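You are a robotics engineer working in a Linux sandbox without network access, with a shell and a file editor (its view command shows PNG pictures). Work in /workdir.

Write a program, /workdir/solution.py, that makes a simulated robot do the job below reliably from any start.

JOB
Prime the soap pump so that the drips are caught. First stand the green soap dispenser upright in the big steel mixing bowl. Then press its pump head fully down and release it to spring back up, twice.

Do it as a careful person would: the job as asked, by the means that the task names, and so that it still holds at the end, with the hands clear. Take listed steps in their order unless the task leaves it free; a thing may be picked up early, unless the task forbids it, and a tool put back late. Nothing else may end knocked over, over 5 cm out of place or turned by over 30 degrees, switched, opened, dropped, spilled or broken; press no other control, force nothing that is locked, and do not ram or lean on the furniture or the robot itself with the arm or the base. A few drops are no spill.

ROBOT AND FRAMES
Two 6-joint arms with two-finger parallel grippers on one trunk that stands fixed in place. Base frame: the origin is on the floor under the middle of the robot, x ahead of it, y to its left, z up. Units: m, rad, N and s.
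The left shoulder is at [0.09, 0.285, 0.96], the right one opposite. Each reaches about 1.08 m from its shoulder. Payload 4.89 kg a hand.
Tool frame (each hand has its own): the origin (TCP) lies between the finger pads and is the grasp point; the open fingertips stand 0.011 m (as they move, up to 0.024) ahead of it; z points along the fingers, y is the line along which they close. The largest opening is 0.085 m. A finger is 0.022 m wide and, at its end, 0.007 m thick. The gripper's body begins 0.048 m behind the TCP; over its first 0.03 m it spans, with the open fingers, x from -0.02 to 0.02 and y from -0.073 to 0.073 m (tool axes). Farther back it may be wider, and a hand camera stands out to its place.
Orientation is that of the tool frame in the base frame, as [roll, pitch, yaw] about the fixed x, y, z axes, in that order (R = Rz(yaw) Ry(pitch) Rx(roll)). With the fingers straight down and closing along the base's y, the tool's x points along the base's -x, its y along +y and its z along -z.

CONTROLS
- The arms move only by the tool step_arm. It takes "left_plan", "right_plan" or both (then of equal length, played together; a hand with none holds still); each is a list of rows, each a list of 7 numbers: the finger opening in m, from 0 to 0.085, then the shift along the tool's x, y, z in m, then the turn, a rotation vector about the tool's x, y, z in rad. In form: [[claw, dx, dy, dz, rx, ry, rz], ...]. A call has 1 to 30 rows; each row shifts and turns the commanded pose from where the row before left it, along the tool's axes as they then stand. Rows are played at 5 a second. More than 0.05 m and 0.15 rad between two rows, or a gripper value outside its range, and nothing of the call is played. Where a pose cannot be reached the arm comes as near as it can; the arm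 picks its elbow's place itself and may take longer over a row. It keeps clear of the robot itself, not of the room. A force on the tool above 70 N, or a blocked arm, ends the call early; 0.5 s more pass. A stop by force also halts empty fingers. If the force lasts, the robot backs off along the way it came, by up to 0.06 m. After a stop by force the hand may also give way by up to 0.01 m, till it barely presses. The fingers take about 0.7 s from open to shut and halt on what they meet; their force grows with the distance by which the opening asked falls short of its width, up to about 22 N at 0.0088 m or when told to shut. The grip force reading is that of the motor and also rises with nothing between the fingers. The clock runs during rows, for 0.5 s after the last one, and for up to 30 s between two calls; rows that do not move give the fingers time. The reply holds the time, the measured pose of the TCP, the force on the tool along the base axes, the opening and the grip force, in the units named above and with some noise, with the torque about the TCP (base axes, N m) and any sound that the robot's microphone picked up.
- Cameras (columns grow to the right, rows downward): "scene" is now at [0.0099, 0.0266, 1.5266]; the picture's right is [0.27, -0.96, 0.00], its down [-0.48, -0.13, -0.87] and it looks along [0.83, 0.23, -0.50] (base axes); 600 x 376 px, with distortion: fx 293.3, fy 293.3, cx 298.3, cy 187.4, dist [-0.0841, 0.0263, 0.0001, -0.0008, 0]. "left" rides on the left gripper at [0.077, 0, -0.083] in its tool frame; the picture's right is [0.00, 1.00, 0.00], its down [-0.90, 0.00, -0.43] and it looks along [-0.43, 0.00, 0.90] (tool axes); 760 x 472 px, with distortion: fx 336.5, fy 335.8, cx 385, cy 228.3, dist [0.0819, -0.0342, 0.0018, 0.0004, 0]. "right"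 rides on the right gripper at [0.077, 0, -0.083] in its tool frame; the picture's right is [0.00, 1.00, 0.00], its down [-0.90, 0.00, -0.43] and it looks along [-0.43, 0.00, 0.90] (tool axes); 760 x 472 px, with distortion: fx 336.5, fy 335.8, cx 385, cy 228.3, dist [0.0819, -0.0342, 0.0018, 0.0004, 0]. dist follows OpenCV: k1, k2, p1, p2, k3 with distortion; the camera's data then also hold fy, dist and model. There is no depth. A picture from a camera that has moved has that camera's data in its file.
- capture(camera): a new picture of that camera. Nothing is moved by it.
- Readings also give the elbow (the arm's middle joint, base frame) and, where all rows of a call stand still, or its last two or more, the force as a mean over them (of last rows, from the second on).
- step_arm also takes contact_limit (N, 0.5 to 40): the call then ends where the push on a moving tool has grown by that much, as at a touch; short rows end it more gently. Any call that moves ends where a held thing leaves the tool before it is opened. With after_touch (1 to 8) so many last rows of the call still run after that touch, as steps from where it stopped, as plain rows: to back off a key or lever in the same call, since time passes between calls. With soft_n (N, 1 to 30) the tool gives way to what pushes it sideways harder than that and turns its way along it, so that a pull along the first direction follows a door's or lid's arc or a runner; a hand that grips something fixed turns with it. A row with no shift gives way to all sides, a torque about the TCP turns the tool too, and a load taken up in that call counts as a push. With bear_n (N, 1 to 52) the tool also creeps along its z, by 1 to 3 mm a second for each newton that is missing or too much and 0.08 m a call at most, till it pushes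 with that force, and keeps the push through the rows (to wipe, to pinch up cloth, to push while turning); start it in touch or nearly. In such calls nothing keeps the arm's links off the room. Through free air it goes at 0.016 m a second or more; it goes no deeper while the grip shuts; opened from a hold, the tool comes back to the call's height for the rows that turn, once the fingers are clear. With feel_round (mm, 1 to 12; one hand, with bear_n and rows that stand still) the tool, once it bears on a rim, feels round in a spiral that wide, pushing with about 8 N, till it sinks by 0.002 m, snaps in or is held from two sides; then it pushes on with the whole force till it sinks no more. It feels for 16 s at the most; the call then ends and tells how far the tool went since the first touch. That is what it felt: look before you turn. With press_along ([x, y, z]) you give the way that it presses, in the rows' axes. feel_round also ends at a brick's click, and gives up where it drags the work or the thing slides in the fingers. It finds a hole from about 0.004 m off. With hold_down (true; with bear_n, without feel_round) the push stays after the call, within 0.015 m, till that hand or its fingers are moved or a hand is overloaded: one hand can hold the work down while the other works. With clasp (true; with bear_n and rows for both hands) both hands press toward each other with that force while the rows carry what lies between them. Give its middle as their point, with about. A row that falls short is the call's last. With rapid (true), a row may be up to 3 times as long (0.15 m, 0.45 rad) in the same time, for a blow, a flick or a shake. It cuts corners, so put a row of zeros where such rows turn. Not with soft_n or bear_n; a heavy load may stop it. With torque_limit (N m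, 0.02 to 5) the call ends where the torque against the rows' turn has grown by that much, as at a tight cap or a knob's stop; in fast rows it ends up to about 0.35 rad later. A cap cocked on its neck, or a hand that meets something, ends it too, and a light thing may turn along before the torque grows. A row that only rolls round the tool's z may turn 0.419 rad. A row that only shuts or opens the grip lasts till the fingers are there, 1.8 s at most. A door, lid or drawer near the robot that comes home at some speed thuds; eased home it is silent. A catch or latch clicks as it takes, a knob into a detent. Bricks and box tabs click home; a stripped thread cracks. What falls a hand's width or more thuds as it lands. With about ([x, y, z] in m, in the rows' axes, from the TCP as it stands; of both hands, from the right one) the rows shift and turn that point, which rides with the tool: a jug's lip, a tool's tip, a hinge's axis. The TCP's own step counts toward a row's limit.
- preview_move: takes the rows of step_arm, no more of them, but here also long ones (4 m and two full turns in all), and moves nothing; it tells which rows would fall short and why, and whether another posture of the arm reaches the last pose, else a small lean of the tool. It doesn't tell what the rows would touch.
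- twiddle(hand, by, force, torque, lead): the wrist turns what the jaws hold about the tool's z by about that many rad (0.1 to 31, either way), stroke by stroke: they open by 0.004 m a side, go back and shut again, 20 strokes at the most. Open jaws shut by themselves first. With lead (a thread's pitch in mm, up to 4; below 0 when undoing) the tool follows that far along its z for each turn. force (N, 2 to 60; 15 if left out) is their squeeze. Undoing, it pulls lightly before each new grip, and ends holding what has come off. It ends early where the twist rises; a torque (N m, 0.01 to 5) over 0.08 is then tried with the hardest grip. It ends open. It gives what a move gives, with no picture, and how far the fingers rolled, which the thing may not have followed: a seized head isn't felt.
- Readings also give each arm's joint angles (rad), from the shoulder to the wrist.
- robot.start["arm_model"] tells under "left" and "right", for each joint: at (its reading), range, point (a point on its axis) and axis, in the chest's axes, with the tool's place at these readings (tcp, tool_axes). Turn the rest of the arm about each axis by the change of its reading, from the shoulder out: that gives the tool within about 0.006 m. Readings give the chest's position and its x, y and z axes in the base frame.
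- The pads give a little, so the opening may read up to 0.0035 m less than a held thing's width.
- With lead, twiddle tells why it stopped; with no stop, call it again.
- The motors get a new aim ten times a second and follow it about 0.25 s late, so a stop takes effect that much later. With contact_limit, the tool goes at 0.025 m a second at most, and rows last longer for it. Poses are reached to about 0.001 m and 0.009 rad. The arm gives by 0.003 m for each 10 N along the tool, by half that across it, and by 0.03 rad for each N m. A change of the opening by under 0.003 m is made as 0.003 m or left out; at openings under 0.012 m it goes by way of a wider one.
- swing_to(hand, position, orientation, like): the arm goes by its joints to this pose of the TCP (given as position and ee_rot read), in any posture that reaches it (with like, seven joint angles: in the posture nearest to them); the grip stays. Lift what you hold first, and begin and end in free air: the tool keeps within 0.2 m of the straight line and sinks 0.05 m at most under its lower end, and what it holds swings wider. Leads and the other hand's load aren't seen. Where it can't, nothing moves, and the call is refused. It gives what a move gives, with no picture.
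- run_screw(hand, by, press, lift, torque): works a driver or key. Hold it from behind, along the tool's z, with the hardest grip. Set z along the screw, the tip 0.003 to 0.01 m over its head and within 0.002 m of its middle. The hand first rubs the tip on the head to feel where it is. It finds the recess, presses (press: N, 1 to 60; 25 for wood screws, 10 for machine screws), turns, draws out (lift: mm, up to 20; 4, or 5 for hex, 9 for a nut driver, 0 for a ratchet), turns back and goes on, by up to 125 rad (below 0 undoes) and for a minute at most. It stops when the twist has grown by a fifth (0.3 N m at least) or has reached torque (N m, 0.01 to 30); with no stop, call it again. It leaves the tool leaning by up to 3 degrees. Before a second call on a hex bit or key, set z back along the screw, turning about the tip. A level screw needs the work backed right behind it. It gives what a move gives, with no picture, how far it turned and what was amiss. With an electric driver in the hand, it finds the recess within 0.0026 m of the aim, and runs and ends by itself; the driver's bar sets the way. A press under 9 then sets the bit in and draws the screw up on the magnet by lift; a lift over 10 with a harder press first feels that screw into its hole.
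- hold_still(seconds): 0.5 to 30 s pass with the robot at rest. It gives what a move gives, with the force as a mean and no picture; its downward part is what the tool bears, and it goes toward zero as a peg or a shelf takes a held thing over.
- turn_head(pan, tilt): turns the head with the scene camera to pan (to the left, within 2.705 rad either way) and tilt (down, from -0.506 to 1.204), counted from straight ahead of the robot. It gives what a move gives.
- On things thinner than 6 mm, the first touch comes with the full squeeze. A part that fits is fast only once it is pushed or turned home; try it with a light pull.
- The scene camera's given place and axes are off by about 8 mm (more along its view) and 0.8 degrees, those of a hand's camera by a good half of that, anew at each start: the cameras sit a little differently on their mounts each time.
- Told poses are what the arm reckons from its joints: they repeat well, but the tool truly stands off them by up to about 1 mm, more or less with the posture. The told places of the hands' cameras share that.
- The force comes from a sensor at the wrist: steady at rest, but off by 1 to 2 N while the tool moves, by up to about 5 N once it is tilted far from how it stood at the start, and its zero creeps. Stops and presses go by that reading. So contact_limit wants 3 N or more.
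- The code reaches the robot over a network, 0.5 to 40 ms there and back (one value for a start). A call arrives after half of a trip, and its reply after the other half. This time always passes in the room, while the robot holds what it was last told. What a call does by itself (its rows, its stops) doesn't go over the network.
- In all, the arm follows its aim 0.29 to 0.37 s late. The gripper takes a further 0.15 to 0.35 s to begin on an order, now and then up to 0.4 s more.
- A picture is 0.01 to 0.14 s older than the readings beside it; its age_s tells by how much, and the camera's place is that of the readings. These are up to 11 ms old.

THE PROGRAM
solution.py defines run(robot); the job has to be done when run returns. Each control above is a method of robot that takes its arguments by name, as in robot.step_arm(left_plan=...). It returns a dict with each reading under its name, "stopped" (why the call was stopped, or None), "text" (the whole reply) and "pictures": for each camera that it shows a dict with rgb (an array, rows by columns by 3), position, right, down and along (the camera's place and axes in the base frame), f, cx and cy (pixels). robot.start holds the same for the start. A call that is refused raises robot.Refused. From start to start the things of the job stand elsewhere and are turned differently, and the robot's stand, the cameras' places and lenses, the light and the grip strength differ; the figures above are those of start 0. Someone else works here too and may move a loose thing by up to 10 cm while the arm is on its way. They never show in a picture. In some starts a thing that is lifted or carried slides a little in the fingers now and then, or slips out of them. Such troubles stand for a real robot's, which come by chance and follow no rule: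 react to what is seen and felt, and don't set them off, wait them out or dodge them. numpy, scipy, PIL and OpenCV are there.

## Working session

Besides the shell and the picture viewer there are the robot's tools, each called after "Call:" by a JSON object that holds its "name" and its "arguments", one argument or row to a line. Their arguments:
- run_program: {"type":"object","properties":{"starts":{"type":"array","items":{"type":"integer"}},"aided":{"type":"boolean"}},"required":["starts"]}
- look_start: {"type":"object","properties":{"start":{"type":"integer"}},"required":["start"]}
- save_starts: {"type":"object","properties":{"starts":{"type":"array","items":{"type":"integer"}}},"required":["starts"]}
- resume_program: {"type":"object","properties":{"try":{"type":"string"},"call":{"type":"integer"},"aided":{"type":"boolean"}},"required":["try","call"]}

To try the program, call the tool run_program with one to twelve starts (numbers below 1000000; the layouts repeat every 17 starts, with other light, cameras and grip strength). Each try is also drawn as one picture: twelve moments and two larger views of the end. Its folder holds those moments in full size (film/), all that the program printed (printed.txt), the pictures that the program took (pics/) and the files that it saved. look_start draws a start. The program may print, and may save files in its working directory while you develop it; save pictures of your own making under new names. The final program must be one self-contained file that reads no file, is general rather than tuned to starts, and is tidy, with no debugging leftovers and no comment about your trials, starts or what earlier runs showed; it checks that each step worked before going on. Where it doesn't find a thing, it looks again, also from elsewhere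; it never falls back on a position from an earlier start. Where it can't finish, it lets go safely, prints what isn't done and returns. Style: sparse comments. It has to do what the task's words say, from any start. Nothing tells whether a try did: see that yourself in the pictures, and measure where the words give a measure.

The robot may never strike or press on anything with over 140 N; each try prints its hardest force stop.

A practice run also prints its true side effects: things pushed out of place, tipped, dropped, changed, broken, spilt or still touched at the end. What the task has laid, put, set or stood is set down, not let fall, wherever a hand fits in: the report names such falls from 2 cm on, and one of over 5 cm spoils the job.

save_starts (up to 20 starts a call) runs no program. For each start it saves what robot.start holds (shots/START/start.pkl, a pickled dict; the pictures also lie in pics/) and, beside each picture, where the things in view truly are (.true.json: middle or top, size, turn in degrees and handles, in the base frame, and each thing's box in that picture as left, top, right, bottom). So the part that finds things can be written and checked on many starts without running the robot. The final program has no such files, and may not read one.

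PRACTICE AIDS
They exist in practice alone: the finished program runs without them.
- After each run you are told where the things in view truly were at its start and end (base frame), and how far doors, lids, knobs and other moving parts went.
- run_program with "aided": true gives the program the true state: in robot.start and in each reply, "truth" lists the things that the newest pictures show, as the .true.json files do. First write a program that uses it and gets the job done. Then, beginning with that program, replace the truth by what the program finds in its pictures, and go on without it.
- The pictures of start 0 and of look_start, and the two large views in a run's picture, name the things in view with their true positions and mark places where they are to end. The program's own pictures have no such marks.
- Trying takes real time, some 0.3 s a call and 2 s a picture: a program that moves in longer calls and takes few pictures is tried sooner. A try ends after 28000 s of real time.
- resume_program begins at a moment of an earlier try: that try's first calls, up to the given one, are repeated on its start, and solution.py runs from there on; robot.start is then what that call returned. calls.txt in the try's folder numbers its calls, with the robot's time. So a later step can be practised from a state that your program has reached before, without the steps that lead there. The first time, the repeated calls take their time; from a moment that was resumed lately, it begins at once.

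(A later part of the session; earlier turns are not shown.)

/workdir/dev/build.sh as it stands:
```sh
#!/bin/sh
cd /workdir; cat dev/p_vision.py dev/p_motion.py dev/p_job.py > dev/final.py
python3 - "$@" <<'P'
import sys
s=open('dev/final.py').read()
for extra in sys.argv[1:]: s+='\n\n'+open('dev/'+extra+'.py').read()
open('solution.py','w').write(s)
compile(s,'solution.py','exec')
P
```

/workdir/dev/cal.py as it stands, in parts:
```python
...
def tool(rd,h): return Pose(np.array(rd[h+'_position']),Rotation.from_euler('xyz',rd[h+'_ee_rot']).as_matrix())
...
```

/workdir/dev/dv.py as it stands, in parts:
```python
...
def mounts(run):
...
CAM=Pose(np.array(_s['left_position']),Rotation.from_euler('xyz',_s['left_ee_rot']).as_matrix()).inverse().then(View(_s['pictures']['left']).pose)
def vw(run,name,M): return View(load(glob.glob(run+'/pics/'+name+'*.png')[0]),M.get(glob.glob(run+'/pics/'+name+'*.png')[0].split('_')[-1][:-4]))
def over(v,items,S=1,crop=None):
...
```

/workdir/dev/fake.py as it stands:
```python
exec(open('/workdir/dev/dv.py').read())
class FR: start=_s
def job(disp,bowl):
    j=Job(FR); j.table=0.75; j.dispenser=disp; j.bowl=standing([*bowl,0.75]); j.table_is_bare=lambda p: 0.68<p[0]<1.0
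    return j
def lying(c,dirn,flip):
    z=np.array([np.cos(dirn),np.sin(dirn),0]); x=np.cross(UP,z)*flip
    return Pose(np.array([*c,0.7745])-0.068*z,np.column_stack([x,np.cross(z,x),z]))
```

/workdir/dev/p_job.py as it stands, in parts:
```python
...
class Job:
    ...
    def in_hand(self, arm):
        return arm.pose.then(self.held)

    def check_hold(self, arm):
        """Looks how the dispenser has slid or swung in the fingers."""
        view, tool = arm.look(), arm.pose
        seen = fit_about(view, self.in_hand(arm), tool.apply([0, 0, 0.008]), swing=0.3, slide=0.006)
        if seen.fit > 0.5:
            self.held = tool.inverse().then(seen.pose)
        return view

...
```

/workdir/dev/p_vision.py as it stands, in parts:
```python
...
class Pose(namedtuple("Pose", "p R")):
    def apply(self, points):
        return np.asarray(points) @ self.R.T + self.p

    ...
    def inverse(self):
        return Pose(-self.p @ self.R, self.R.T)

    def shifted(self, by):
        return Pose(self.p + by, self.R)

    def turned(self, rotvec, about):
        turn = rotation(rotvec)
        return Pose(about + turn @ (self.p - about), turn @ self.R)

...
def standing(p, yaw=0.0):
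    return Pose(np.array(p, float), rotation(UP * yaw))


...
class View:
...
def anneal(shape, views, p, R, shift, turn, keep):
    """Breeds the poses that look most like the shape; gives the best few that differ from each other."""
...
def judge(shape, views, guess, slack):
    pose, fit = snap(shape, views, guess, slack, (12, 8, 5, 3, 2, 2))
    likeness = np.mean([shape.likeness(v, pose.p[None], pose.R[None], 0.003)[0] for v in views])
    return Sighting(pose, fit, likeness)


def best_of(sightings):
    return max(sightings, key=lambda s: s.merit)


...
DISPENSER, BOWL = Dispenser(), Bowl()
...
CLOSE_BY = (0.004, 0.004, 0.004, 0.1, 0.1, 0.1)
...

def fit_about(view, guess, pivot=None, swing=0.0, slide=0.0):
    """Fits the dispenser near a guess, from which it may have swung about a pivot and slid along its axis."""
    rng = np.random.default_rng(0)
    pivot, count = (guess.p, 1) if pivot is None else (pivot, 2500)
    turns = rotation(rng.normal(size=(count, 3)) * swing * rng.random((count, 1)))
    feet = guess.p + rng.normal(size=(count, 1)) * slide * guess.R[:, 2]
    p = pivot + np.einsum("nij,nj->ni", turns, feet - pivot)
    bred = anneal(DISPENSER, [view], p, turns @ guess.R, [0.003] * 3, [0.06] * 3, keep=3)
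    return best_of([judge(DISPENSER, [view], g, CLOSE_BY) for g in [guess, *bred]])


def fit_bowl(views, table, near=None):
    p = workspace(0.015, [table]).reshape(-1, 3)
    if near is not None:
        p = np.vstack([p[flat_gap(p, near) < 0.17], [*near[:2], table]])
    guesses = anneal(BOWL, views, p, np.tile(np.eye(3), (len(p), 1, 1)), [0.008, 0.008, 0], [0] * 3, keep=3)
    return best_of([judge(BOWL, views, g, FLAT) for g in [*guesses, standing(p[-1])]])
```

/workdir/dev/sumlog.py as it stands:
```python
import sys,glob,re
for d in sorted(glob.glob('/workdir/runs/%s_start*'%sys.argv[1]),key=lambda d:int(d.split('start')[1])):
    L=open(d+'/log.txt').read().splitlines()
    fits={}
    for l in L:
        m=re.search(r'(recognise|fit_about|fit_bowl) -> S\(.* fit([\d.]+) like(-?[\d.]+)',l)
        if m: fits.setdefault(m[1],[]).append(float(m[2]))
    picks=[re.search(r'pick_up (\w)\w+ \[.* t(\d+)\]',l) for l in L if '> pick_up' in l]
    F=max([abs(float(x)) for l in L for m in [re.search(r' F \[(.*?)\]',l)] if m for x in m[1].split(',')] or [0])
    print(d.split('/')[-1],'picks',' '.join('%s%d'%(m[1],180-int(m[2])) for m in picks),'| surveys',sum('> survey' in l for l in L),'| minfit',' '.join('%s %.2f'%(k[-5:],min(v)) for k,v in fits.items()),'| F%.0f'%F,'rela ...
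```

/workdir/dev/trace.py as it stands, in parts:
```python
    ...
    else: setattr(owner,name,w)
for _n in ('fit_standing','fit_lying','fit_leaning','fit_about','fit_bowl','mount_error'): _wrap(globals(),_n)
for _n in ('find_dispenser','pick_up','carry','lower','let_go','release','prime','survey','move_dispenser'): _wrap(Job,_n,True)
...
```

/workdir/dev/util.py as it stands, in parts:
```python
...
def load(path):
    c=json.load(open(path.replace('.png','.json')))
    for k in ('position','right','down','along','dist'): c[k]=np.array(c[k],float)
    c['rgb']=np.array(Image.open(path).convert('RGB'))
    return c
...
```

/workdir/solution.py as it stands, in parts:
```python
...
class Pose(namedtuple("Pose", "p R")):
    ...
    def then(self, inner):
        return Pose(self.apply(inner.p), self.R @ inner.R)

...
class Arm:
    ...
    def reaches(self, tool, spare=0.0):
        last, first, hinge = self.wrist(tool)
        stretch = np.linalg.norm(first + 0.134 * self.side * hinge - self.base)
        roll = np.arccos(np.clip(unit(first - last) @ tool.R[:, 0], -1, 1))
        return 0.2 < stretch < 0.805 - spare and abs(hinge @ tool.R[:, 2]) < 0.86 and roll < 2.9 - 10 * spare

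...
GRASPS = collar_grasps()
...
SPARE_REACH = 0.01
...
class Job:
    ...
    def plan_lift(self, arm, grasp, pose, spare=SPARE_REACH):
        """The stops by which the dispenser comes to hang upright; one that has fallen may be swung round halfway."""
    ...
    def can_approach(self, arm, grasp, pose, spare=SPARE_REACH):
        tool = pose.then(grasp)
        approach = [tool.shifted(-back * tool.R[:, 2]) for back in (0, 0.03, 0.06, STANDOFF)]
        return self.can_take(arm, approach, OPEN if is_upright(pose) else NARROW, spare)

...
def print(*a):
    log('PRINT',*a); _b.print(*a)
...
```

View /workdir/runs/015_start108/film.png

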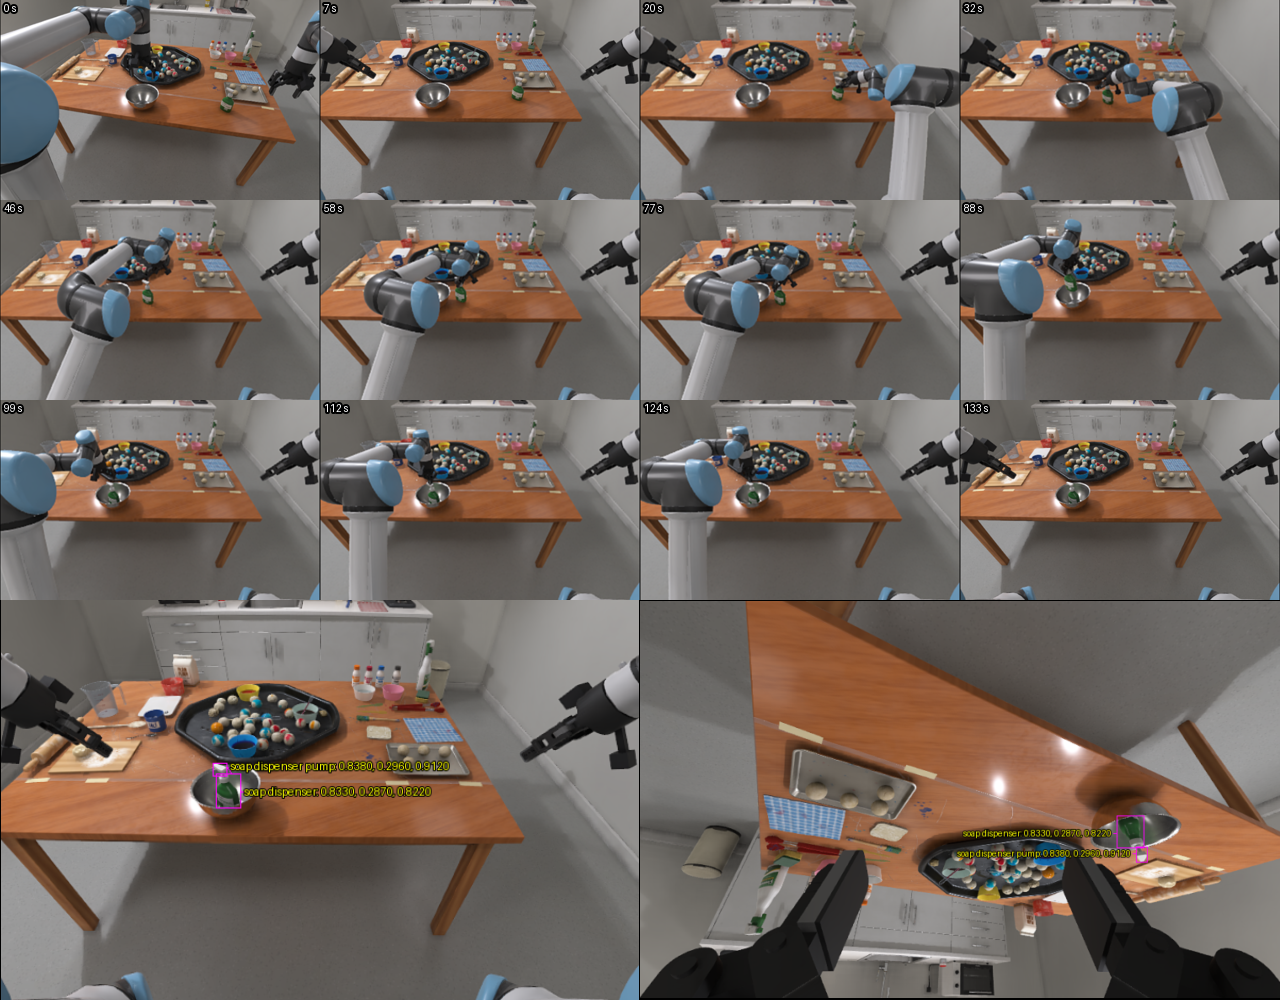

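```bash
cd /workdir; python3 dev/sumlog.py 015; cat runs/015_start108/log.txt | cut -c1-190 | head -120
```

```text
015_start100 picks l20 | surveys 1 | minfit gnise 0.79 _bowl 0.00 about 0.72 | F21  2.7  
015_start101 picks r30 | surveys 1 | minfit gnise 0.77 _bowl 0.10 about 0.74 | F22  2.8  
015_start102 picks l30 | surveys 1 | minfit gnise 0.80 _bowl 0.00 about 0.68 | F19  2.8  
015_start103 picks l20 | surveys 1 | minfit gnise 0.78 _bowl 0.00 about 0.72 | F18  3.5  
015_start104 picks r20 l20 | surveys 1 | minfit gnise 0.79 _bowl 0.00 about 0.77 | F20 relay 4.0  
015_start105 picks r50 | surveys 1 | minfit gnise 0.82 _bowl 0.00 about 0.62 | F19  2.9  
015_start106 picks l20 | surveys 1 | minfit gnise 0.77 _bowl 0.62 about 0.75 | F25  2.7  
015_start107 picks r30 | surveys 1 | minfit gnise 0.85 _bowl 0.00 about 0.74 | F18  2.9  
015_start108 picks r50 l20 l20 | surveys 1 | minfit gnise 0.74 _bowl 0.00 about 0.37 | F18  6.6  
015_start109 picks l20 | surveys 1 | minfit gnise 0.74 _bowl 0.00 about 0.74 | F22  3.5  
015_start110 picks r30 | surveys 1 | minfit gnise 0.75 _bowl 0.00 about 0.76 | F19  2.8  
015_start111 picks r20 l20 | surveys 1 | minfit gnise 0.80 _bowl 0.33 about 0.75 | F19 relay 4.0  
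  1   1.2 > find_dispenser
  1   1.2 > survey 0
  5   6.9    mount_error -> [-0.005 0.002 -0.006 y0 t0] 
  6   6.9    mount_error -> [-0.000 -0.005 -0.004 y-0 t0] 
  6   6.9    survey -> ([ 0.904 -0.264  0.84 ],[ 0.94  -0.276  0.75 ]) 
  8  10.7    fit_standing -> S([0.902 -0.273 0.752 y53 t0] fit0.87 like1.40) 
  8  10.7    recognise -> S([0.902 -0.273 0.752 y53 t0] fit0.87 like1.40) 
  8  10.7    find_dispenser -> (right,view) 
  8  10.7    fit_bowl -> S([0.838 0.284 0.751 y0 t0] fit0.70 like0.38) 
  8  10.7    fit_bowl -> S([0.841 0.161 0.752 y0 t0] fit0.00 like0.12) 
  9  10.7    fit_bowl -> S([0.840 0.286 0.751 y0 t0] fit0.84 like0.52) 
  9  10.7 > move_dispenser
  9  10.7 > pick_up right [-0.006 0.000 0.131 y0 t130]
 11  14.3    fit_about -> S([0.904 -0.273 0.750 y53 t0] fit0.87 like1.36) 
 14  19.8    fit_about -> S([0.905 -0.273 0.751 y51 t1] fit0.65 like0.89) 
 15  22.3        step r 5 [0.9001, -0.2772, 0.8815] F [2.0, 0.5, 1.4] o 0.0307 
 15  22.3    pick_up -> True 
 15  22.3 > carry right ([0.905 -0.273 0.776 y51 t0])
 16  23.8        step r 4 [0.9004, -0.2769, 0.9063] F [1.9, 0.7, -2.3] o 0.0307 
 16  23.8    carry -> True 
 17  23.8    fit_about -> S([0.905 -0.272 0.776 y52 t1] fit0.71 like0.79) 
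 17  23.8    fit_bowl -> S([0.834 0.294 0.751 y0 t0] fit0.92 like0.10) 
 18  23.8    fit_bowl -> S([0.841 0.285 0.750 y0 t0] fit0.84 like0.46) 
 18  23.8 > carry right ([0.859 0.110 0.775 y52 t0],[0.859 0.110 0.880 y52 t0],[0.838 0.284 0.880 y52 t0])
 19  26.8        step r 10 [0.8772, -0.0866, 0.9057] F [1.9, 0.7, -1.7] o 0.0307 
 20  29.5        step r 10 [0.853, 0.104, 0.9056] F [2.0, -0.4, 2.1] o 0.0248 
 20  29.5    carry -> False 
 20  29.5 PRINT the dispenser slipped
 20  29.5 > let_go right
 21  29.5    fit_about -> S([0.890 0.103 0.760 y57 t18] fit0.37 like0.87) 
 21  29.5 > release right
 23  34.1 > find_dispenser
 26  42.1    fit_standing -> S([0.860 0.070 0.752 y55 t0] fit0.83 like1.64) 
 26  42.1    recognise -> S([0.860 0.070 0.751 y55 t0] fit0.83 like1.65) 
 26  42.1    find_dispenser -> (left,view) 
 26  42.1    fit_bowl -> S([0.832 0.287 0.751 y0 t0] fit0.77 like0.42) 
 26  42.1 > move_dispenser
 26  42.1 > pick_up left [-0.003 0.000 0.133 y0 t160]
 28  46.1    fit_about -> S([0.860 0.069 0.750 y55 t0] fit0.79 like1.42) 
 31  51.7    fit_about -> S([0.860 0.068 0.750 y55 t0] fit0.79 like1.41) 
 32  54.5        step l 5 [0.8579, 0.067, 0.8829] F [0.0, 0.1, 0.6] o 0.0307 
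 32  54.5    pick_up -> True 
 32  54.5 > carry left ([0.860 0.068 0.776 y55 t0])
 33  56.0        step l 4 [0.858, 0.0672, 0.9082] F [-0.2, 0.1, -3.7] o 0.0307 
 33  56.0    carry -> True 
 34  56.0    fit_about -> S([0.860 0.069 0.775 y55 t0] fit0.70 like1.30) 
 34  56.0    fit_bowl -> S([0.831 0.290 0.750 y0 t0] fit0.59 like0.34) 
 35  56.0    fit_bowl -> S([0.836 0.284 0.750 y0 t0] fit0.85 like0.31) 
 35  56.0 > carry left ([0.855 0.113 0.775 y55 t0],[0.855 0.113 0.880 y55 t0],[0.832 0.287 0.880 y55 t0])
 36  57.9        step l 4 [0.8533, 0.111, 0.908] F [0.7, 0.4, -3.5] o 0.0307 
 37  59.2        step l 7 [0.8537, 0.1121, 0.9918] F [0.1, 0.9, -0.6] o 0.0 stopped in row 5 (left hand): the held thing left the tool; the commanded p
 37  59.2    carry -> False 
 37  59.2 PRINT the dispenser slipped
 37  59.2 > let_go left
 37  59.2 > release left
 39  63.5 > find_dispenser
 41  67.2    fit_standing -> S([0.850 0.119 0.751 y56 t0] fit0.73 like1.51) 
 41  67.2    recognise -> S([0.851 0.120 0.751 y57 t0] fit0.77 like1.52) 
 41  67.2    find_dispenser -> (left,view) 
 41  67.2    fit_bowl -> S([0.833 0.287 0.750 y0 t0] fit0.87 like0.44) 
 41  67.2 > move_dispenser
 41  67.2 > pick_up left [-0.003 0.000 0.133 y0 t160]
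 43  71.2    fit_about -> S([0.850 0.119 0.751 y56 t0] fit0.83 like1.44) 
 46  76.6    fit_about -> S([0.850 0.119 0.750 y57 t0] fit0.77 like1.34) 
 47  79.1        step l 5 [0.849, 0.1174, 0.8838] F [1.1, -0.1, 0.6] o 0.0307 
 47  79.1    pick_up -> True 
 47  79.1 > carry left ([0.851 0.112 0.775 y57 t0])
 48  80.6        step l 4 [0.8493, 0.1109, 0.909] F [0.5, 0.5, -3.7] o 0.0307 
 48  80.6    carry -> True 
 49  80.6    fit_about -> S([0.851 0.113 0.775 y56 t0] fit0.78 like1.29) 
 49  80.6    fit_bowl -> S([0.832 0.287 0.751 y0 t0] fit0.52 like0.13) 
 50  80.6    fit_bowl -> S([0.835 0.282 0.751 y0 t0] fit0.81 like0.20) 
 50  80.6 > carry left ([0.851 0.112 0.776 y56 t0],[0.851 0.112 0.881 y56 t0],[0.833 0.287 0.881 y56 t0])
 51  82.2        step l 3 [0.8503, 0.1111, 0.9102] F [0.2, 0.4, -3.7] o 0.0307 
 52  84.3        step l 7 [0.8497, 0.1113, 1.0146] F [0.1, 0.4, -4.0] o 0.0307 
 53  86.8        step l 9 [0.8328, 0.2842, 1.015] F [0.3, 0.0, -3.4] o 0.0307 
 53  86.8    carry -> True 
 54  86.8    fit_about -> S([0.833 0.285 0.881 y56 t0] fit0.73 like1.20) 
 54  86.8    fit_bowl -> S([0.832 0.287 0.750 y0 t0] fit0.76 like0.48) 
 54  86.8 > carry left ([0.832 0.287 0.881 y56 t0])
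 55  88.3        step l 3 [0.831, 0.2862, 1.0149] F [0.8, -0.1, -3.7] o 0.0307 
 55  88.3    carry -> True 
 55  88.3 > lower left [0.832 0.287 0.754 y56 t0]
 55  88.3 > carry left ([0.832 0.287 0.766 y56 t0])
 56  90.4        step l 7 [0.8305, 0.286, 0.8998] F [1.0, 0.5, -3.1] o 0.0307 
 56  90.4    carry -> True 
 57  92.0        step l 8 [0.8309, 0.2863, 0.8877] F [1.0, 0.4, -2.0] o 0.0307 stopped in row 5 (left hand): the force on the tool changed by as much as w
 57  92.0    lower -> True 
 57  92.0 > release left
 59  96.1 > find_dispenser
 61  99.4    fit_standing -> S([0.834 0.288 0.753 y55 t0] fit0.76 like1.16) 
 61  99.4    fit_lying -> S([0.901 0.269 0.765 y41 t89] fit0.21 like1.06) 
 61  99.4    fit_leaning -> S([0.898 0.301 0.731 y-114 t53] fit0.34 like1.23) 
 61  99.4    recognise -> S([0.832 0.288 0.754 y56 t0] fit0.74 like1.15) 1.0s
 61  99.4    find_dispenser -> (left,view) 1.1s
 61  99.4    fit_bowl -> S([0.834 0.286 0.750 y0 t0] fit0.88 like0.81) 
 61  99.4 > prime
 61  99.4    plan_press -> (left,[0.833 0.288 0.944 y0 t180]) 
 62 102.5        step l 7 [0.8335, 0.2882, 0.9932] F [-0.1, 0.0, -0.4] o 0.0 
 63 102.5    fit_about -> S([0.833 0.289 0.755 y56 t1] fit0.83 like1.19) 
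 64 104.7        step l 7 [0.8335, 0.289, 0.953] F [0.8, -0.2, 0.4] o 0.0 
 65 106.6        step l 6 [0.8338, 0.2889, 0.9397] F [-0.2, -0.7, 4.3] o 0.0 
 66 108.4        step l 6 [0.8338, 0.2891, 0.9302] F [-0.4, -0.1, 14.1] o 0.0 
 67 109.7        step l 3 [0.8339, 0.2887, 0.9295] F [-0.9, -0.1, 17.8] o 0.0 
 67 109.7 PRINT press 1: down 15 mm to the stop, 17 N
 68 111.6        step l 6 [0.8335, 0.2889, 0.9398] F [0.4, -0.8, 2.7] o 0.0 
 69 113.4        step l 6 [0.8336, 0.2891, 0.9564] F [0.4, -0.4, -0.7] o 0.0 
 70 114.4    stroke -> True 
 71 115.7        step l 3 [0.8327, 0.2891, 0.9524] F [0.3, -0.7, -0.2] o 0.0 
 72 117.5        step l 6 [0.833, 0.2888, 0.9396] F [0.2, -0.6, 4.1] o 0.0 
 73 119.4        step l 6 [0.8333, 0.2886, 0.9302] F [-0.9, -0.4, 13.8] o 0.0 
 74 120.7        step l 3 [0.8335, 0.2887, 0.9295] F [-1.1, -0.2, 17.8] o 0.0 
 74 120.7 PRINT press 2: down 15 mm to the stop, 18 N
 75 122.5        step l 6 [0.8331, 0.2887, 0.9399] F [0.4, 0.0, 2.9] o 0.0 
 76 124.4        step l 6 [0.8331, 0.2889, 0.9568] F [0.5, -0.2, -0.2] o 0.0 
 77 125.4    stroke -> True 
 78 126.8        step l 4 [0.8334, 0.2893, 0.994] F [1.2, -0.5, -0.5] o 0.0 
 78 126.8 > find_dispenser
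 80 128.9    fit_standing -> S([0.834 0.288 0.753 y55 t0] fit0.72 like1.16) 
 80 128.9    fit_lying -> S([0.902 0.268 0.769 y-148 t88] fit0.20 like1.11) 
```

```bash
cd /workdir; cp solution.py dev/sol_015.py; cat > dev/t.py <<'E'
exec(open('/workdir/dev/fake.py').read())
import time
for c,bowl in [((0.816,-0.262),(0.85,0.25)),((0.85,0.05),(0.85,0.28)),((0.93,-0.15),(0.9,0.1)),((0.98,0.1),(0.95,0.32))]:
    out=[]
    for d in range(0,360,30):
        P=lying(c,np.radians(d),1); j=job(P,bowl)
        opts=[(a,g) for a in j.arms for g,_ in GRASPS if a.reaches(P.then(g),SPARE_REACH)]
        app=[(a,g) for a,g in opts if j.can_approach(a,g,P)]
        lif=[(a,g,l) for a,g in app for l in [j.plan_lift(a,g,P)] if l]
        out.append('%d:%d/%d/%d'%(d,len(opts),len(app),len(lif)))
    print(c,' '.join(out))
print(sorted({(int(round(np.degrees(np.arccos(-g.R[2,2])))),) for g,_ in GRASPS}))
for g,_ in GRASPS:
    if abs(g.R[0,1])>0.9: print(int(round(np.degrees(np.arccos(-g.R[2,2])))),end=' ')
E
time python3 dev/t.py
```

```text
(0.816, -0.262) 0:0/0/0 30:1/0/0 60:10/2/2 90:50/10/8 120:106/20/9 150:156/15/10 180:160/11/4 210:178/10/9 240:120/10/10 270:82/10/10 300:32/8/7 330:18/1/1
(0.85, 0.05) 0:0/0/0 30:2/0/0 60:12/0/0 90:38/0/0 120:92/2/1 150:122/10/0 180:198/16/0 210:208/15/0 240:184/18/7 270:116/8/0 300:44/4/2 330:8/0/0
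(0.93, -0.15) 0:0/0/0 30:0/0/0 60:0/0/0 90:10/0/0 120:54/5/0 150:119/14/0 180:139/9/0 210:150/10/0 240:112/10/0 270:76/8/0 300:30/0/0 330:0/0/0
(0.98, 0.1) 0:0/0/0 30:0/0/0 60:2/0/0 90:22/0/0 120:58/0/0 150:78/2/0 180:100/5/0 210:114/10/0 240:94/2/0 270:34/0/0 300:0/0/0 330:0/0/0/workdir/dev/t.py:12: RuntimeWarning: invalid value encountered in arccos
  print(sorted({(int(round(np.degrees(np.arccos(-g.R[2,2])))),) for g,_ in GRASPS}))
Traceback (most recent call last):
  File "/workdir/dev/t.py", line 12, in <module>
    print(sorted({(int(round(np.degrees(np.arccos(-g.R[2,2])))),) for g,_ in GRASPS}))
                       ~~~~~^^^^^^^^^^^^^^^^^^^^^^^^^^^^^^^^^^
ValueError: cannot convert float NaN to integer

real	0m4.794s
user	0m4.838s
sys	0m0.103s
```

Call:
{"name": "run_program", "arguments": {
  "starts": [112,113,114,115,116,117,118,119,120,121,122,123]
}}

```text
start 112: the program ran to its end; ended at 86 s after 53 calls; force stops 0; side effects: none; picture: runs/016_start112/film.png
truly, at the start (base frame, m): soap dispenser middle [0.784, -0.188, 0.818], turned 72.0 degrees; mixing bowl top [0.847, 0.221, 0.754], turned 6.0 degrees; soap dispenser pump middle [0.781, -0.198, 0.908], slid to -0.0 (shut 0.0, open 0.013); steel mixing bowl middle [0.847, 0.221, 0.802], turned 6.0 degrees
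truly, at the end (base frame, m): soap dispenser middle [0.851, 0.225, 0.822], turned 72.0 degrees; soap dispenser pump middle [0.848, 0.215, 0.912], slid to -0.0 (shut 0.0, open 0.013)
truly, parts that move: soap dispenser pump slides from 0 (shut) to 13 (open) mm: -0 at the start, -0 to 13 on the way, -0 at the end
press 1: down 15 mm to the stop, 21 N
press 2: down 15 mm to the stop, 21 N

start 113: the program ran to its end; ended at 85 s after 53 calls; force stops 0; side effects: none; picture: runs/016_start113/film.png
truly, at the start (base frame, m): soap dispenser middle [0.837, -0.257, 0.818], turned -163.0 degrees; mixing bowl top [0.854, 0.235, 0.754], turned -50.0 degrees; soap dispenser pump middle [0.846, -0.254, 0.908], slid to -0.0 (shut 0.0, open 0.013)
truly, at the end (base frame, m): soap dispenser middle [0.857, 0.23, 0.822], turned -163.0 degrees; soap dispenser pump middle [0.866, 0.233, 0.912], slid to -0.0 (shut 0.0, open 0.013)
truly, parts that move: soap dispenser pump slides from 0 (shut) to 13 (open) mm: -0 at the start, -0 to 13 on the way, -0 at the end
press 1: down 14 mm to the stop, 22 N
press 2: down 14 mm to the stop, 18 N

start 114: the program ran to its end; ended at 86 s after 52 calls; force stops 0; side effects: none; picture: runs/016_start114/film.png
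truly, at the start (base frame, m): soap dispenser middle [0.985, -0.262, 0.818], turned -160.0 degrees; soap dispenser pump middle [0.994, -0.259, 0.908], slid to -0.0 (shut 0.0, open 0.013)
truly, at the end (base frame, m): soap dispenser middle [0.883, 0.04, 0.822], turned -160.0 degrees; soap dispenser pump middle [0.892, 0.044, 0.912], slid to -0.0 (shut 0.0, open 0.013)
truly, parts that move: soap dispenser pump slides from 0 (shut) to 13 (open) mm: -0 at the start, -0 to 13 on the way, -0 at the end
press 1: down 14 mm to the stop, 20 N
press 2: down 14 mm to the stop, 22 N

start 115: the program ran to its end; ended at 84 s after 51 calls; force stops 0; side effects: none; picture: runs/016_start115/film.png
truly, at the start (base frame, m): soap dispenser middle [0.941, -0.116, 0.818], turned 10.0 degrees; mixing bowl top [0.817, 0.206, 0.754], turned 2.0 degrees; soap dispenser pump middle [0.931, -0.118, 0.908], slid to -0.0 (shut 0.0, open 0.013)
truly, at the end (base frame, m): soap dispenser middle [0.817, 0.206, 0.822], turned 30.0 degrees; soap dispenser pump middle [0.808, 0.201, 0.912], slid to -0.0 (shut 0.0, open 0.013)
truly, parts that move: soap dispenser pump slides from 0 (shut) to 13 (open) mm: -0 at the start, -0 to 13 on the way, -0 at the end
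press 1: down 15 mm to the stop, 19 N
press 2: down 15 mm to the stop, 22 N

start 116: the program ran to its end; ended at 88 s after 53 calls; force stops 0; side effects: none; picture: runs/016_start116/film.png
truly, at the start (base frame, m): soap dispenser middle [0.792, -0.086, 0.818], turned 93.0 degrees; mixing bowl top [0.921, 0.299, 0.754], turned -146.0 degrees; soap dispenser pump middle [0.792, -0.096, 0.908], slid to -0.0 (shut 0.0, open 0.013); steel mixing bowl middle [0.921, 0.299, 0.802], turned -146.0 degrees
truly, at the end (base frame, m): soap dispenser middle [0.923, 0.298, 0.822], turned 93.0 degrees; soap dispenser pump middle [0.923, 0.289, 0.912], slid to -0.0 (shut 0.0, open 0.013)
truly, parts that move: soap dispenser pump slides from 0 (shut) to 13 (open) mm: -0 at the start, -0 to 13 on the way, -0 at the end
press 1: down 15 mm to the stop, 22 N
press 2: down 15 mm to the stop, 22 N

start 117: the program ran to its end; ended at 94 s after 62 calls; force stops 0; side effects: none; picture: runs/016_start117/film.png
truly, at the start (base frame, m): soap dispenser middle [0.879, 0.055, 0.818], turned 167.0 degrees; mixing bowl top [0.842, 0.363, 0.754], turned 26.0 degrees; soap dispenser pump middle [0.889, 0.053, 0.908], slid to -0.0 (shut 0.0, open 0.013)
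truly, at the end (base frame, m): soap dispenser middle [0.844, 0.363, 0.822], turned 163.0 degrees; soap dispenser pump middle [0.854, 0.36, 0.912], slid to -0.0 (shut 0.0, open 0.013)
truly, parts that move: soap dispenser pump slides from 0 (shut) to 13 (open) mm: -0 at the start, -0 to 13 on the way, -0 at the end
the dispenser slipped
press 1: down 11 mm to the stop, 23 N
press 2: down 11 mm to the stop, 23 N

start 118: the program ran to its end; ended at 84 s after 52 calls; force stops 0; side effects: none; picture: runs/016_start118/film.png
truly, at the start (base frame, m): soap dispenser middle [0.754, -0.197, 0.818], turned -97.0 degrees; mixing bowl top [0.761, 0.255, 0.754], turned 10.0 degrees; soap dispenser pump middle [0.755, -0.187, 0.908], slid to -0.0 (shut 0.0, open 0.013); steel mixing bowl middle [0.761, 0.255, 0.802], turned 10.0 degrees
truly, at the end (base frame, m): soap dispenser middle [0.761, 0.252, 0.822], turned -108.0 degrees; mixing bowl top [0.761, 0.255, 0.754], turned 10.0 degrees; soap dispenser pump middle [0.764, 0.262, 0.912], slid to -0.0 (shut 0.0, open 0.013)
truly, parts that move: soap dispenser pump slides from 0 (shut) to 13 (open) mm: -0 at the start, -0 to 13 on the way, -0 at the end
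press 1: down 15 mm to the stop, 19 N
press 2: down 15 mm to the stop, 23 N

start 119: the program ran to its end; ended at 101 s after 64 calls; force stops 0; side effects: none; picture: runs/016_start119/film.png
truly, at the start (base frame, m): soap dispenser middle [0.933, 0.02, 0.818], turned 95.0 degrees; mixing bowl top [0.954, 0.262, 0.754], turned 98.0 degrees; soap dispenser pump middle [0.934, 0.01, 0.908], slid to -0.0 (shut 0.0, open 0.013)
truly, at the end (base frame, m): soap dispenser middle [0.955, 0.262, 0.822], turned 110.0 degrees; soap dispenser pump middle [0.958, 0.253, 0.912], slid to -0.0 (shut 0.0, open 0.013)
truly, parts that move: soap dispenser pump slides from 0 (shut) to 13 (open) mm: -0 at the start, -0 to 13 on the way, -0 at the end
the dispenser slipped
press 1: down 14 mm to the stop, 17 N
press 2: down 14 mm to the stop, 22 N

start 120: the program ran to its end; ended at 80 s after 50 calls; force stops 0; side effects: none; picture: runs/016_start120/film.png
truly, at the start (base frame, m): soap dispenser middle [0.78, -0.118, 0.818], turned 178.0 degrees; mixing bowl top [0.845, 0.3, 0.754], turned 93.0 degrees; soap dispenser pump middle [0.79, -0.118, 0.908], slid to -0.0 (shut 0.0, open 0.013)
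truly, at the end (base frame, m): soap dispenser middle [0.845, 0.299, 0.822], turned 178.0 degrees; soap dispenser pump middle [0.855, 0.299, 0.912], slid to -0.0 (shut 0.0, open 0.013)
truly, parts that move: soap dispenser pump slides from 0 (shut) to 13 (open) mm: -0 at the start, -0 to 13 on the way, -0 at the end
press 1: down 13 mm to the stop, 20 N
press 2: down 13 mm to the stop, 20 N

start 121: the program ran to its end; ended at 111 s after 68 calls; force stops 0; side effects: none; picture: runs/016_start121/film.png
truly, at the start (base frame, m): soap dispenser middle [0.947, -0.163, 0.818], turned -131.0 degrees; mixing bowl top [0.854, 0.288, 0.754], turned -50.0 degrees; soap dispenser pump middle [0.953, -0.156, 0.908], slid to -0.0 (shut 0.0, open 0.013)
truly, at the end (base frame, m): soap dispenser middle [0.852, 0.287, 0.822], turned 159.0 degrees; soap dispenser pump middle [0.861, 0.283, 0.912], slid to -0.0 (shut 0.0, open 0.013)
truly, parts that move: soap dispenser pump slides from 0 (shut) to 13 (open) mm: -0 at the start, -0 to 13 on the way, -0 at the end
press 1: down 14 mm to the stop, 18 N
press 2: down 14 mm to the stop, 23 N

start 122: the program ran to its end; ended at 132 s after 88 calls; force stops 0; side effects: none; picture: runs/016_start122/film.png
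truly, at the start (base frame, m): soap dispenser middle [0.935, -0.263, 0.818], turned -158.0 degrees; mixing bowl top [0.849, 0.26, 0.754], turned -44.0 degrees; soap dispenser pump middle [0.944, -0.259, 0.908], slid to -0.0 (shut 0.0, open 0.013); steel mixing bowl middle [0.849, 0.26, 0.802], turned -44.0 degrees
truly, at the end (base frame, m): soap dispenser middle [0.852, 0.261, 0.822], turned -150.0 degrees; soap dispenser pump middle [0.86, 0.265, 0.912], slid to -0.0 (shut 0.0, open 0.013)
truly, parts that move: soap dispenser pump slides from 0 (shut) to 13 (open) mm: -0 at the start, -0 to 13 on the way, -0 at the end
press 1: down 13 mm to the stop, 19 N
press 2: down 13 mm to the stop, 21 N

start 123: the program ran to its end; ended at 86 s after 52 calls; force stops 0; side effects: none; picture: runs/016_start123/film.png
truly, at the start (base frame, m): soap dispenser middle [0.807, -0.103, 0.818], turned 24.0 degrees; mixing bowl top [0.879, 0.364, 0.754], turned -90.0 degrees; soap dispenser pump middle [0.798, -0.107, 0.908], slid to -0.0 (shut 0.0, open 0.013)
truly, at the end (base frame, m): soap dispenser middle [0.879, 0.364, 0.822], turned 24.0 degrees; soap dispenser pump middle [0.87, 0.36, 0.912], slid to -0.0 (shut 0.0, open 0.013)
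truly, parts that move: soap dispenser pump slides from 0 (shut) to 13 (open) mm: -0 at the start, -0 to 13 on the way, -0 at the end
press 1: down 16 mm to the stop, 20 N
press 2: down 16 mm to the stop, 19 N
```

```bash
cd /workdir; python3 dev/sumlog.py 016
```

```text
016_start112 picks l30 | surveys 1 | minfit gnise 0.87 _bowl 0.00 about 0.76 | F22  3.6  
016_start113 picks r50 | surveys 1 | minfit gnise 0.78 _bowl 0.00 about 0.66 | F23  3.4  
016_start114 picks r30 | surveys 1 | minfit gnise 0.76 _bowl 0.00 about 0.77 | F22  3.4  
016_start115 picks r30 | surveys 1 | minfit gnise 0.83 _bowl 0.10 about 0.72 | F22  3.2  
016_start116 picks l20 | surveys 1 | minfit gnise 0.85 _bowl 0.00 about 0.80 | F22  3.6  
016_start117 picks l20 l20 | surveys 1 | minfit gnise 0.89 _bowl 0.00 about 0.77 | F23  4.4  
016_start118 picks r30 | surveys 1 | minfit gnise 0.78 _bowl 0.30 about 0.73 | F23  3.4  
016_start119 picks l30 l30 | surveys 1 | minfit gnise 0.85 _bowl 0.00 about 0.80 | F22  5.0  
016_start120 picks l20 | surveys 1 | minfit gnise 0.83 _bowl 0.00 about 0.74 | F21  3.4  
016_start121 picks r20 l20 | surveys 1 | minfit gnise 0.81 _bowl 0.00 about 0.78 | F23 relay 5.0  
016_start122 picks r50 l20 | surveys 1 | minfit gnise 0.76 _bowl 0.00 about 0.16 | F20  6.2  
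016_start123 picks l20 | surveys 1 | minfit gnise 0.81 _bowl 0.61 about 0.71 | F20  3.3  
```

```bash
cd /workdir; grep -v ' step [lr] .* o 0.0 $' runs/016_start122/log.txt | cut -c1-170 | sed -n 12,85p
```

```text
  9  10.7 > move_dispenser
  9  10.7 > pick_up right [-0.006 0.000 0.131 y0 t130]
 11  14.1    fit_about -> S([0.935 -0.264 0.749 y22 t0] fit0.86 like1.05) 
 14  19.4    fit_about -> S([0.936 -0.263 0.749 y24 t0] fit0.71 like0.61) 
 15  21.9        step r 5 [0.9293, -0.2665, 0.8803] F [-1.2, -0.2, 0.1] o 0.0308 
 15  21.9    pick_up -> True 
 15  21.9 > carry right ([0.936 -0.263 0.774 y24 t0])
 16  23.2        step r 3 [0.9296, -0.2663, 0.9047] F [-0.3, -0.5, -3.9] o 0.0304 
 16  23.2    carry -> True 
 17  23.2    fit_about -> S([0.937 -0.263 0.773 y26 t0] fit0.70 like0.56) 
 17  23.2    fit_bowl -> S([0.953 0.201 0.749 y0 t0] fit0.18 like0.11) 
 18  23.2    fit_bowl -> S([0.848 0.258 0.749 y0 t0] fit0.93 like0.94) 
 18  23.2 > carry right ([0.878 0.085 0.774 y26 t0],[0.878 0.085 0.879 y26 t0],[0.849 0.258 0.879 y26 t0])
 19  26.3        step r 10 [0.8979, -0.0793, 0.9044] F [-0.6, -1.0, -3.8] o 0.0304 
 20  28.8        step r 9 [0.87, 0.0819, 0.9062] F [-0.4, -0.8, -3.4] o 0.0304 
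 21  30.8        step r 7 [0.8711, 0.0824, 1.011] F [-0.4, -0.8, -4.4] o 0.0304 
 22  33.3        step r 9 [0.8414, 0.255, 1.0108] F [-0.5, -0.9, -3.2] o 0.03 
 22  33.3    carry -> True 
 23  33.3    fit_about -> S([0.893 0.279 0.893 y11 t29] fit0.22 like1.13) 
 23  33.3    fit_bowl -> S([0.851 0.260 0.749 y0 t0] fit0.63 like0.29) 
 23  33.3 > carry right ([0.851 0.260 0.879 y26 t0])
 24  35.0        step r 3 [0.8435, 0.257, 1.0112] F [-0.5, -0.7, -3.5] o 0.03 
 24  35.0    carry -> True 
 24  35.0 > lower right [0.851 0.260 0.753 y26 t0]
 24  35.0 > carry right ([0.851 0.260 0.765 y26 t0])
 25  37.0        step r 7 [0.8438, 0.2572, 0.9015] F [0.1, -0.3, 3.6] o 0.03 
 25  37.0    carry -> True 
 26  38.1        step r 8 [0.8439, 0.2572, 0.9014] F [1.0, -0.8, -1.2] o 0.03 stopped in row 3 (right hand): the force on the tool changed by as much as 
 26  38.1    lower -> False 
 27  39.5        step r 4 [0.8441, 0.2575, 0.9259] F [-0.9, -0.4, -3.9] o 0.03 
 28  39.5    fit_about -> S([0.882 0.280 0.803 y41 t25] fit0.16 like1.06) 
 28  39.5    fit_bowl -> S([0.850 0.260 0.750 y0 t0] fit0.91 like0.38) 
 28  39.5 > carry right ([0.850 0.260 0.794 y26 t0])
 29  41.2        step r 3 [0.8426, 0.2576, 0.9263] F [-0.6, -0.7, -3.9] o 0.03 
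 29  41.2    carry -> True 
 29  41.2 > lower right [0.850 0.260 0.754 y26 t0]
 29  41.2 > carry right ([0.850 0.260 0.766 y26 t0])
 30  42.6        step r 4 [0.8426, 0.2576, 0.9018] F [-0.8, -1.6, 2.2] o 0.03 
 30  42.6    carry -> True 
 31  43.7        step r 8 [0.8423, 0.2575, 0.9017] F [-0.2, -0.7, -0.6] o 0.03 stopped in row 3 (right hand): the force on the tool changed by as much as 
 31  43.7    lower -> False 
 32  45.1        step r 4 [0.844, 0.2576, 0.9261] F [-0.7, -0.6, -3.6] o 0.03 
 33  45.1    fit_about -> S([0.874 0.271 0.798 y48 t13] fit0.30 like0.96) 
 33  45.1    fit_bowl -> S([0.850 0.260 0.750 y0 t0] fit0.91 like0.38) 
 33  45.1 > carry right ([0.850 0.260 0.794 y26 t0])
 34  46.8        step r 3 [0.8433, 0.2579, 0.9263] F [-0.7, -0.4, -3.7] o 0.03 
 34  46.8    carry -> True 
 34  46.8 > lower right [0.850 0.260 0.754 y26 t0]
 34  46.8 > carry right ([0.850 0.260 0.766 y26 t0])
 35  48.2        step r 4 [0.8422, 0.2575, 0.9014] F [-1.2, -1.3, 3.4] o 0.03 
 35  48.2    carry -> True 
 36  49.3        step r 8 [0.8419, 0.2573, 0.9014] F [-0.4, -0.9, -0.2] o 0.03 stopped in row 3 (right hand): the force on the tool changed by as much as 
 36  49.3    lower -> False 
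 37  50.7        step r 4 [0.8426, 0.2581, 0.9262] F [-0.8, -0.7, -4.2] o 0.03 
 38  50.7    fit_about -> S([0.868 0.260 0.792 y7 t14] fit0.30 like0.98) 
 38  50.7    fit_bowl -> S([0.850 0.260 0.750 y0 t0] fit0.89 like0.38) 
 38  50.7 > carry right ([0.850 0.260 0.794 y26 t0])
 39  52.4        step r 3 [0.8428, 0.2581, 0.9265] F [-0.8, -0.8, -3.7] o 0.03 
 39  52.4    carry -> True 
 39  52.4 > lower right [0.850 0.260 0.754 y26 t0]
 39  52.4 > carry right ([0.850 0.260 0.766 y26 t0])
 40  53.8        step r 4 [0.843, 0.257, 0.9015] F [-1.0, -1.0, 3.1] o 0.03 
 40  53.8    carry -> True 
 41  54.9        step r 8 [0.8427, 0.2569, 0.9015] F [-1.3, -0.8, -0.4] o 0.03 stopped in row 3 (right hand): the force on the tool changed by as much as 
 41  54.9    lower -> False 
 42  56.3        step r 4 [0.8443, 0.2571, 0.9259] F [-0.4, -0.6, -4.1] o 0.03 
 42  56.3 > let_go right
 43  56.3    fit_about -> S([0.873 0.270 0.798 y49 t13] fit0.28 like0.99) 
 43  56.3 > carry right ([0.852 0.259 0.794 y26 t0],[0.850 0.260 0.794 y26 t0])
 44  57.9        step r 3 [0.8433, 0.2569, 0.9265] F [-0.4, -0.5, -4.2] o 0.03 
 45  59.2        step r 3 [0.8434, 0.2581, 0.9254] F [-0.6, -0.7, -3.6] o 0.03 
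 45  59.2    carry -> True 
 46  61.5        step r 13 [0.8432, 0.2578, 0.9015] F [0.2, -0.7, -1.9] o 0.03 stopped in row 9 (right hand): the force on the tool changed by as much as 
 47  62.5        step r 7 [0.8432, 0.2577, 0.9015] F [-0.5, -0.7, 0.0] o 0.03 stopped in row 3 (right hand): the force on the tool changed by as much as 
```

```bash
cd /workdir; grep -v ' step [lr] .* o 0.0 $' runs/016_start122/log.txt | cut -c1-170 | sed -n 86,100p; ls runs/016_start122/pics | grep png | tr '\n' ' '; cat dev/mont.py; cat dev/util.py | head -30
```

```text
 48  63.6        step r 7 [0.843, 0.2577, 0.9015] F [-0.1, -0.3, -0.1] o 0.03 stopped in row 3 (right hand): the force on the tool changed by as much as 
 48  63.6 > release right
 50  67.5 > find_dispenser
 53  75.8    fit_standing -> S([0.849 0.259 0.752 y30 t0] fit0.65 like1.13) 
 53  75.8    recognise -> S([0.846 0.260 0.754 y30 t1] fit0.76 like1.12) 
 53  75.8    find_dispenser -> (left,view) 
 53  75.8    fit_bowl -> S([0.849 0.258 0.750 y0 t0] fit0.87 like0.87) 
 53  75.8 > move_dispenser
 53  75.8 > pick_up left [-0.003 0.000 0.133 y0 t160]
 55  78.9    fit_about -> S([0.847 0.258 0.755 y30 t0] fit0.82 like1.23) 
 58  84.3    fit_about -> S([0.847 0.258 0.754 y29 t1] fit0.78 like1.16) 
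 59  86.9        step l 5 [0.8447, 0.2564, 0.8868] F [0.1, 0.0, -0.7] o 0.0308 
 59  86.9    pick_up -> True 
 59  86.9 > carry left ([0.849 0.258 0.779 y29 t0])
 60  88.1        step l 3 [0.8463, 0.257, 0.912] F [0.2, 0.1, -4.1] o 0.0308 
000_left.png 000_right.png 000_scene.png 005_scene.png 006_left.png 007_right.png 009_right.png 010_left.png 013_right.png 017_right.png 020_right.png 021_left.png 028_right.png 034_right.png 040_right.png 046_right.png 052_right.png 065_left.png 068_left.png 072_left.png 075_left.png 084_left.png 087_left.png 108_left.png import sys
from PIL import Image
out=sys.argv[1]; cols=int(sys.argv[2]); sc=float(sys.argv[3]); fs=sys.argv[4:]
ims=[Image.open(f).convert('RGB') for f in fs]
w=int(max(i.width for i in ims)*sc); h=int(max(i.height for i in ims)*sc)
M=Image.new('RGB',(w*cols,h*((len(ims)+cols-1)//cols)))
for k,i in enumerate(ims): M.paste(i.resize((int(i.width*sc),int(i.height*sc)),Image.LANCZOS),((k%cols)*w,(k//cols)*h))
M.save(out)
import json,numpy as np,cv2
from PIL import Image
def load(path):
    c=json.load(open(path.replace('.png','.json')))
    for k in ('position','right','down','along','dist'): c[k]=np.array(c[k],float)
    c['rgb']=np.array(Image.open(path).convert('RGB'))
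    return c
def project(c,P):
    P=np.asarray(P,float)-c['position']
    z=P@c['along']; x=P@c['right']/z; y=P@c['down']/z
    k1,k2,p1,p2,k3=c['dist']; r2=x*x+y*y; g=1+r2*(k1+r2*(k2+r2*k3))
    return np.stack([c['f']*(x*g+2*p1*x*y+p2*(r2+2*x*x))+c['cx'],c['fy']*(y*g+p1*(r2+2*y*y)+2*p2*x*y)+c['cy']],-1)
import glob,os
def dataset(pat='runs/00[89]_start*'):
    out=[]
    for d in sorted(glob.glob(pat)):
        if not os.path.exists(d+'/caps.jsonl'): continue
        fs=[f for f in sorted(glob.glob(d+'/pics/*.png')) if '/000_' not in f]
        rs=[json.loads(l) for l in open(d+'/caps.jsonl')]
        assert len(fs)==len(rs),(d,len(fs),len(rs))
        for f,r in zip(fs,rs):
            assert r['cam'] in f
            r['file']=f; r['run']=d; out.append(r)
    return out
```

```bash
cd /workdir; P=runs/016_start122/pics; python3 dev/mont.py /tmp/m.png 2 0.8 $P/017_right.png $P/020_right.png $P/028_right.png $P/034_right.png
```

```text
(no output)
```

View /tmp/m.png

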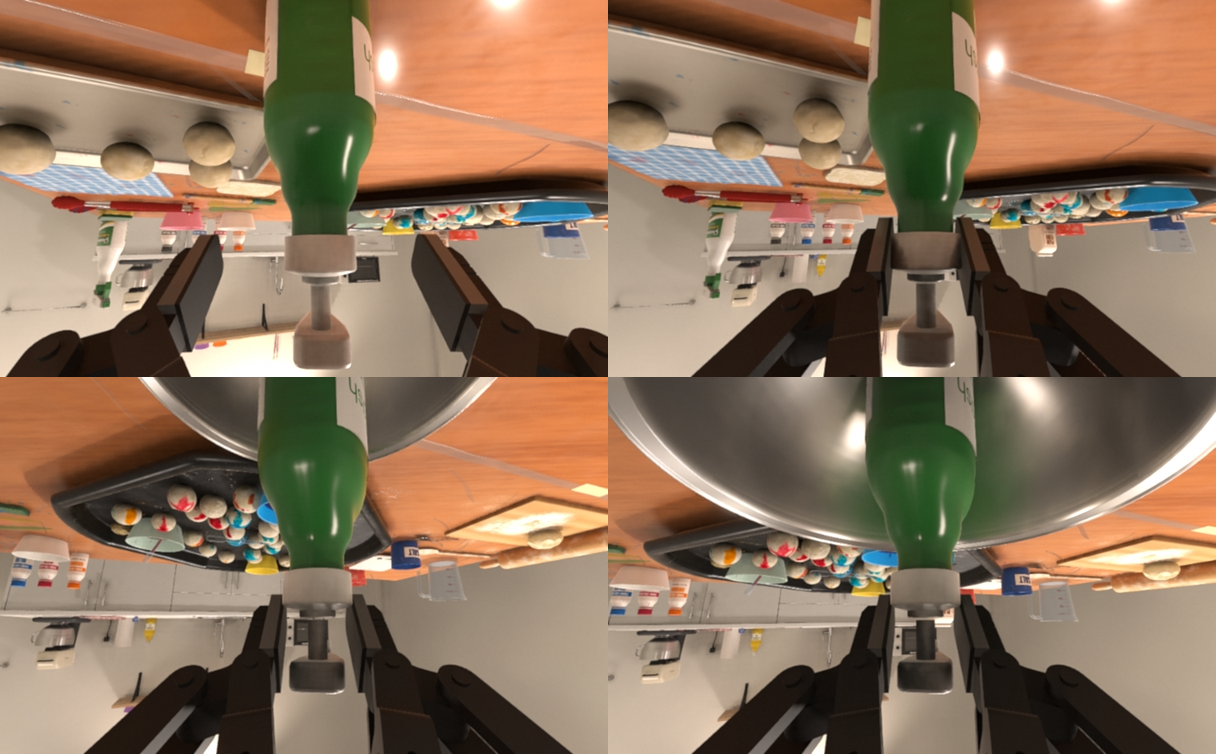

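```bash
cd /workdir; python3 - <<'E'
import re
s=open('dev/p_vision.py').read()
old=s[s.index('def fit_about('):s.index('def fit_bowl(')]
new='''def fit_about(view, guess):
    bred = anneal(DISPENSER, [view], guess.p[None], guess.R[None], [0.003] * 3, [0.06] * 3, keep=3)
    return best_of([judge(DISPENSER, [view], g, CLOSE_BY) for g in [guess, *bred]])


def fit_held(view, guess, tool):
    """Fits the dispenser near a guess, from which it may have slid down and swung between the fingers."""
    slid = [guess.shifted(-by * guess.R[:, 2]) for by in np.arange(0, 0.036, 0.005)]
    p, R = (np.array(v) for v in zip(*(pose.turned(swing * tool.R[:, 1], tool.apply([0, 0, 0.008]))
                                        for pose in slid for swing in np.linspace(-0.6, 0.6, 25))))
    bred = anneal(DISPENSER, [view], p, R, [0.002] * 3, [0.04] * 3, keep=3)
    return best_of([judge(DISPENSER, [view], g, CLOSE_BY) for g in [*slid, *bred]])


'''
s=s.replace(old,new); open('dev/p_vision.py','w').write(s)
s=open('dev/p_job.py').read()
s=s.replace("seen = fit_about(view, self.in_hand(arm), tool.apply([0, 0, 0.008]), swing=0.3, slide=0.006)","seen = fit_held(view, self.in_hand(arm), tool)")
open('dev/p_job.py','w').write(s)
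s=open('dev/trace.py').read().replace("'fit_about',","'fit_about','fit_held',"); open('dev/trace.py','w').write(s)
s=open('dev/sumlog.py').read().replace("fit_about|","fit_about|fit_held|"); open('dev/sumlog.py','w').write(s)
E
sh dev/build.sh trace
cat > dev/t.py <<'E'
exec(open('/workdir/dev/dv.py').read())
import time
run='runs/016_start122'; M=mounts(run)
def tool_of(name): return View(load(glob.glob(run+'/pics/'+name+'*.png')[0])).pose.then(CAM.inverse())
held=tool_of('020').inverse().then(standing([0.937,-0.263,0.773],np.radians(26)))
ims=[]
for n in ('020','028','034','040'):
    v=vw(run,n,M); T=tool_of(n); t=time.time(); s=fit_held(v,T.then(held),T)
    print(n,np.round(s.pose.p-T.then(held).p,4),'yaw %.0f tilt %.1f fit %.2f like %.2f'%(np.degrees(s.pose.yaw),np.degrees(s.pose.tilt),s.fit,s.likeness),time.time()-t)
    ims.append(over(v,[(DISPENSER,s.pose)])[:,230:530])
Image.fromarray(np.hstack(ims)).save('/tmp/m.png')
E
python3 dev/t.py
```

```text
020 [-0.0016 -0.0007  0.0011] yaw 27 tilt 1.2 fit 0.73 like 0.57 0.3083038330078125
028 [-0.0036 -0.0024 -0.0152] yaw 30 tilt 1.2 fit 0.70 like 0.58 0.2842118740081787
034 [-0.0056 -0.0031 -0.0152] yaw 29 tilt 1.9 fit 0.78 like 0.50 0.30499768257141113
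040 [-0.0059 -0.0032 -0.0151] yaw 29 tilt 2.1 fit 0.77 like 0.51 0.31904172897338867
```

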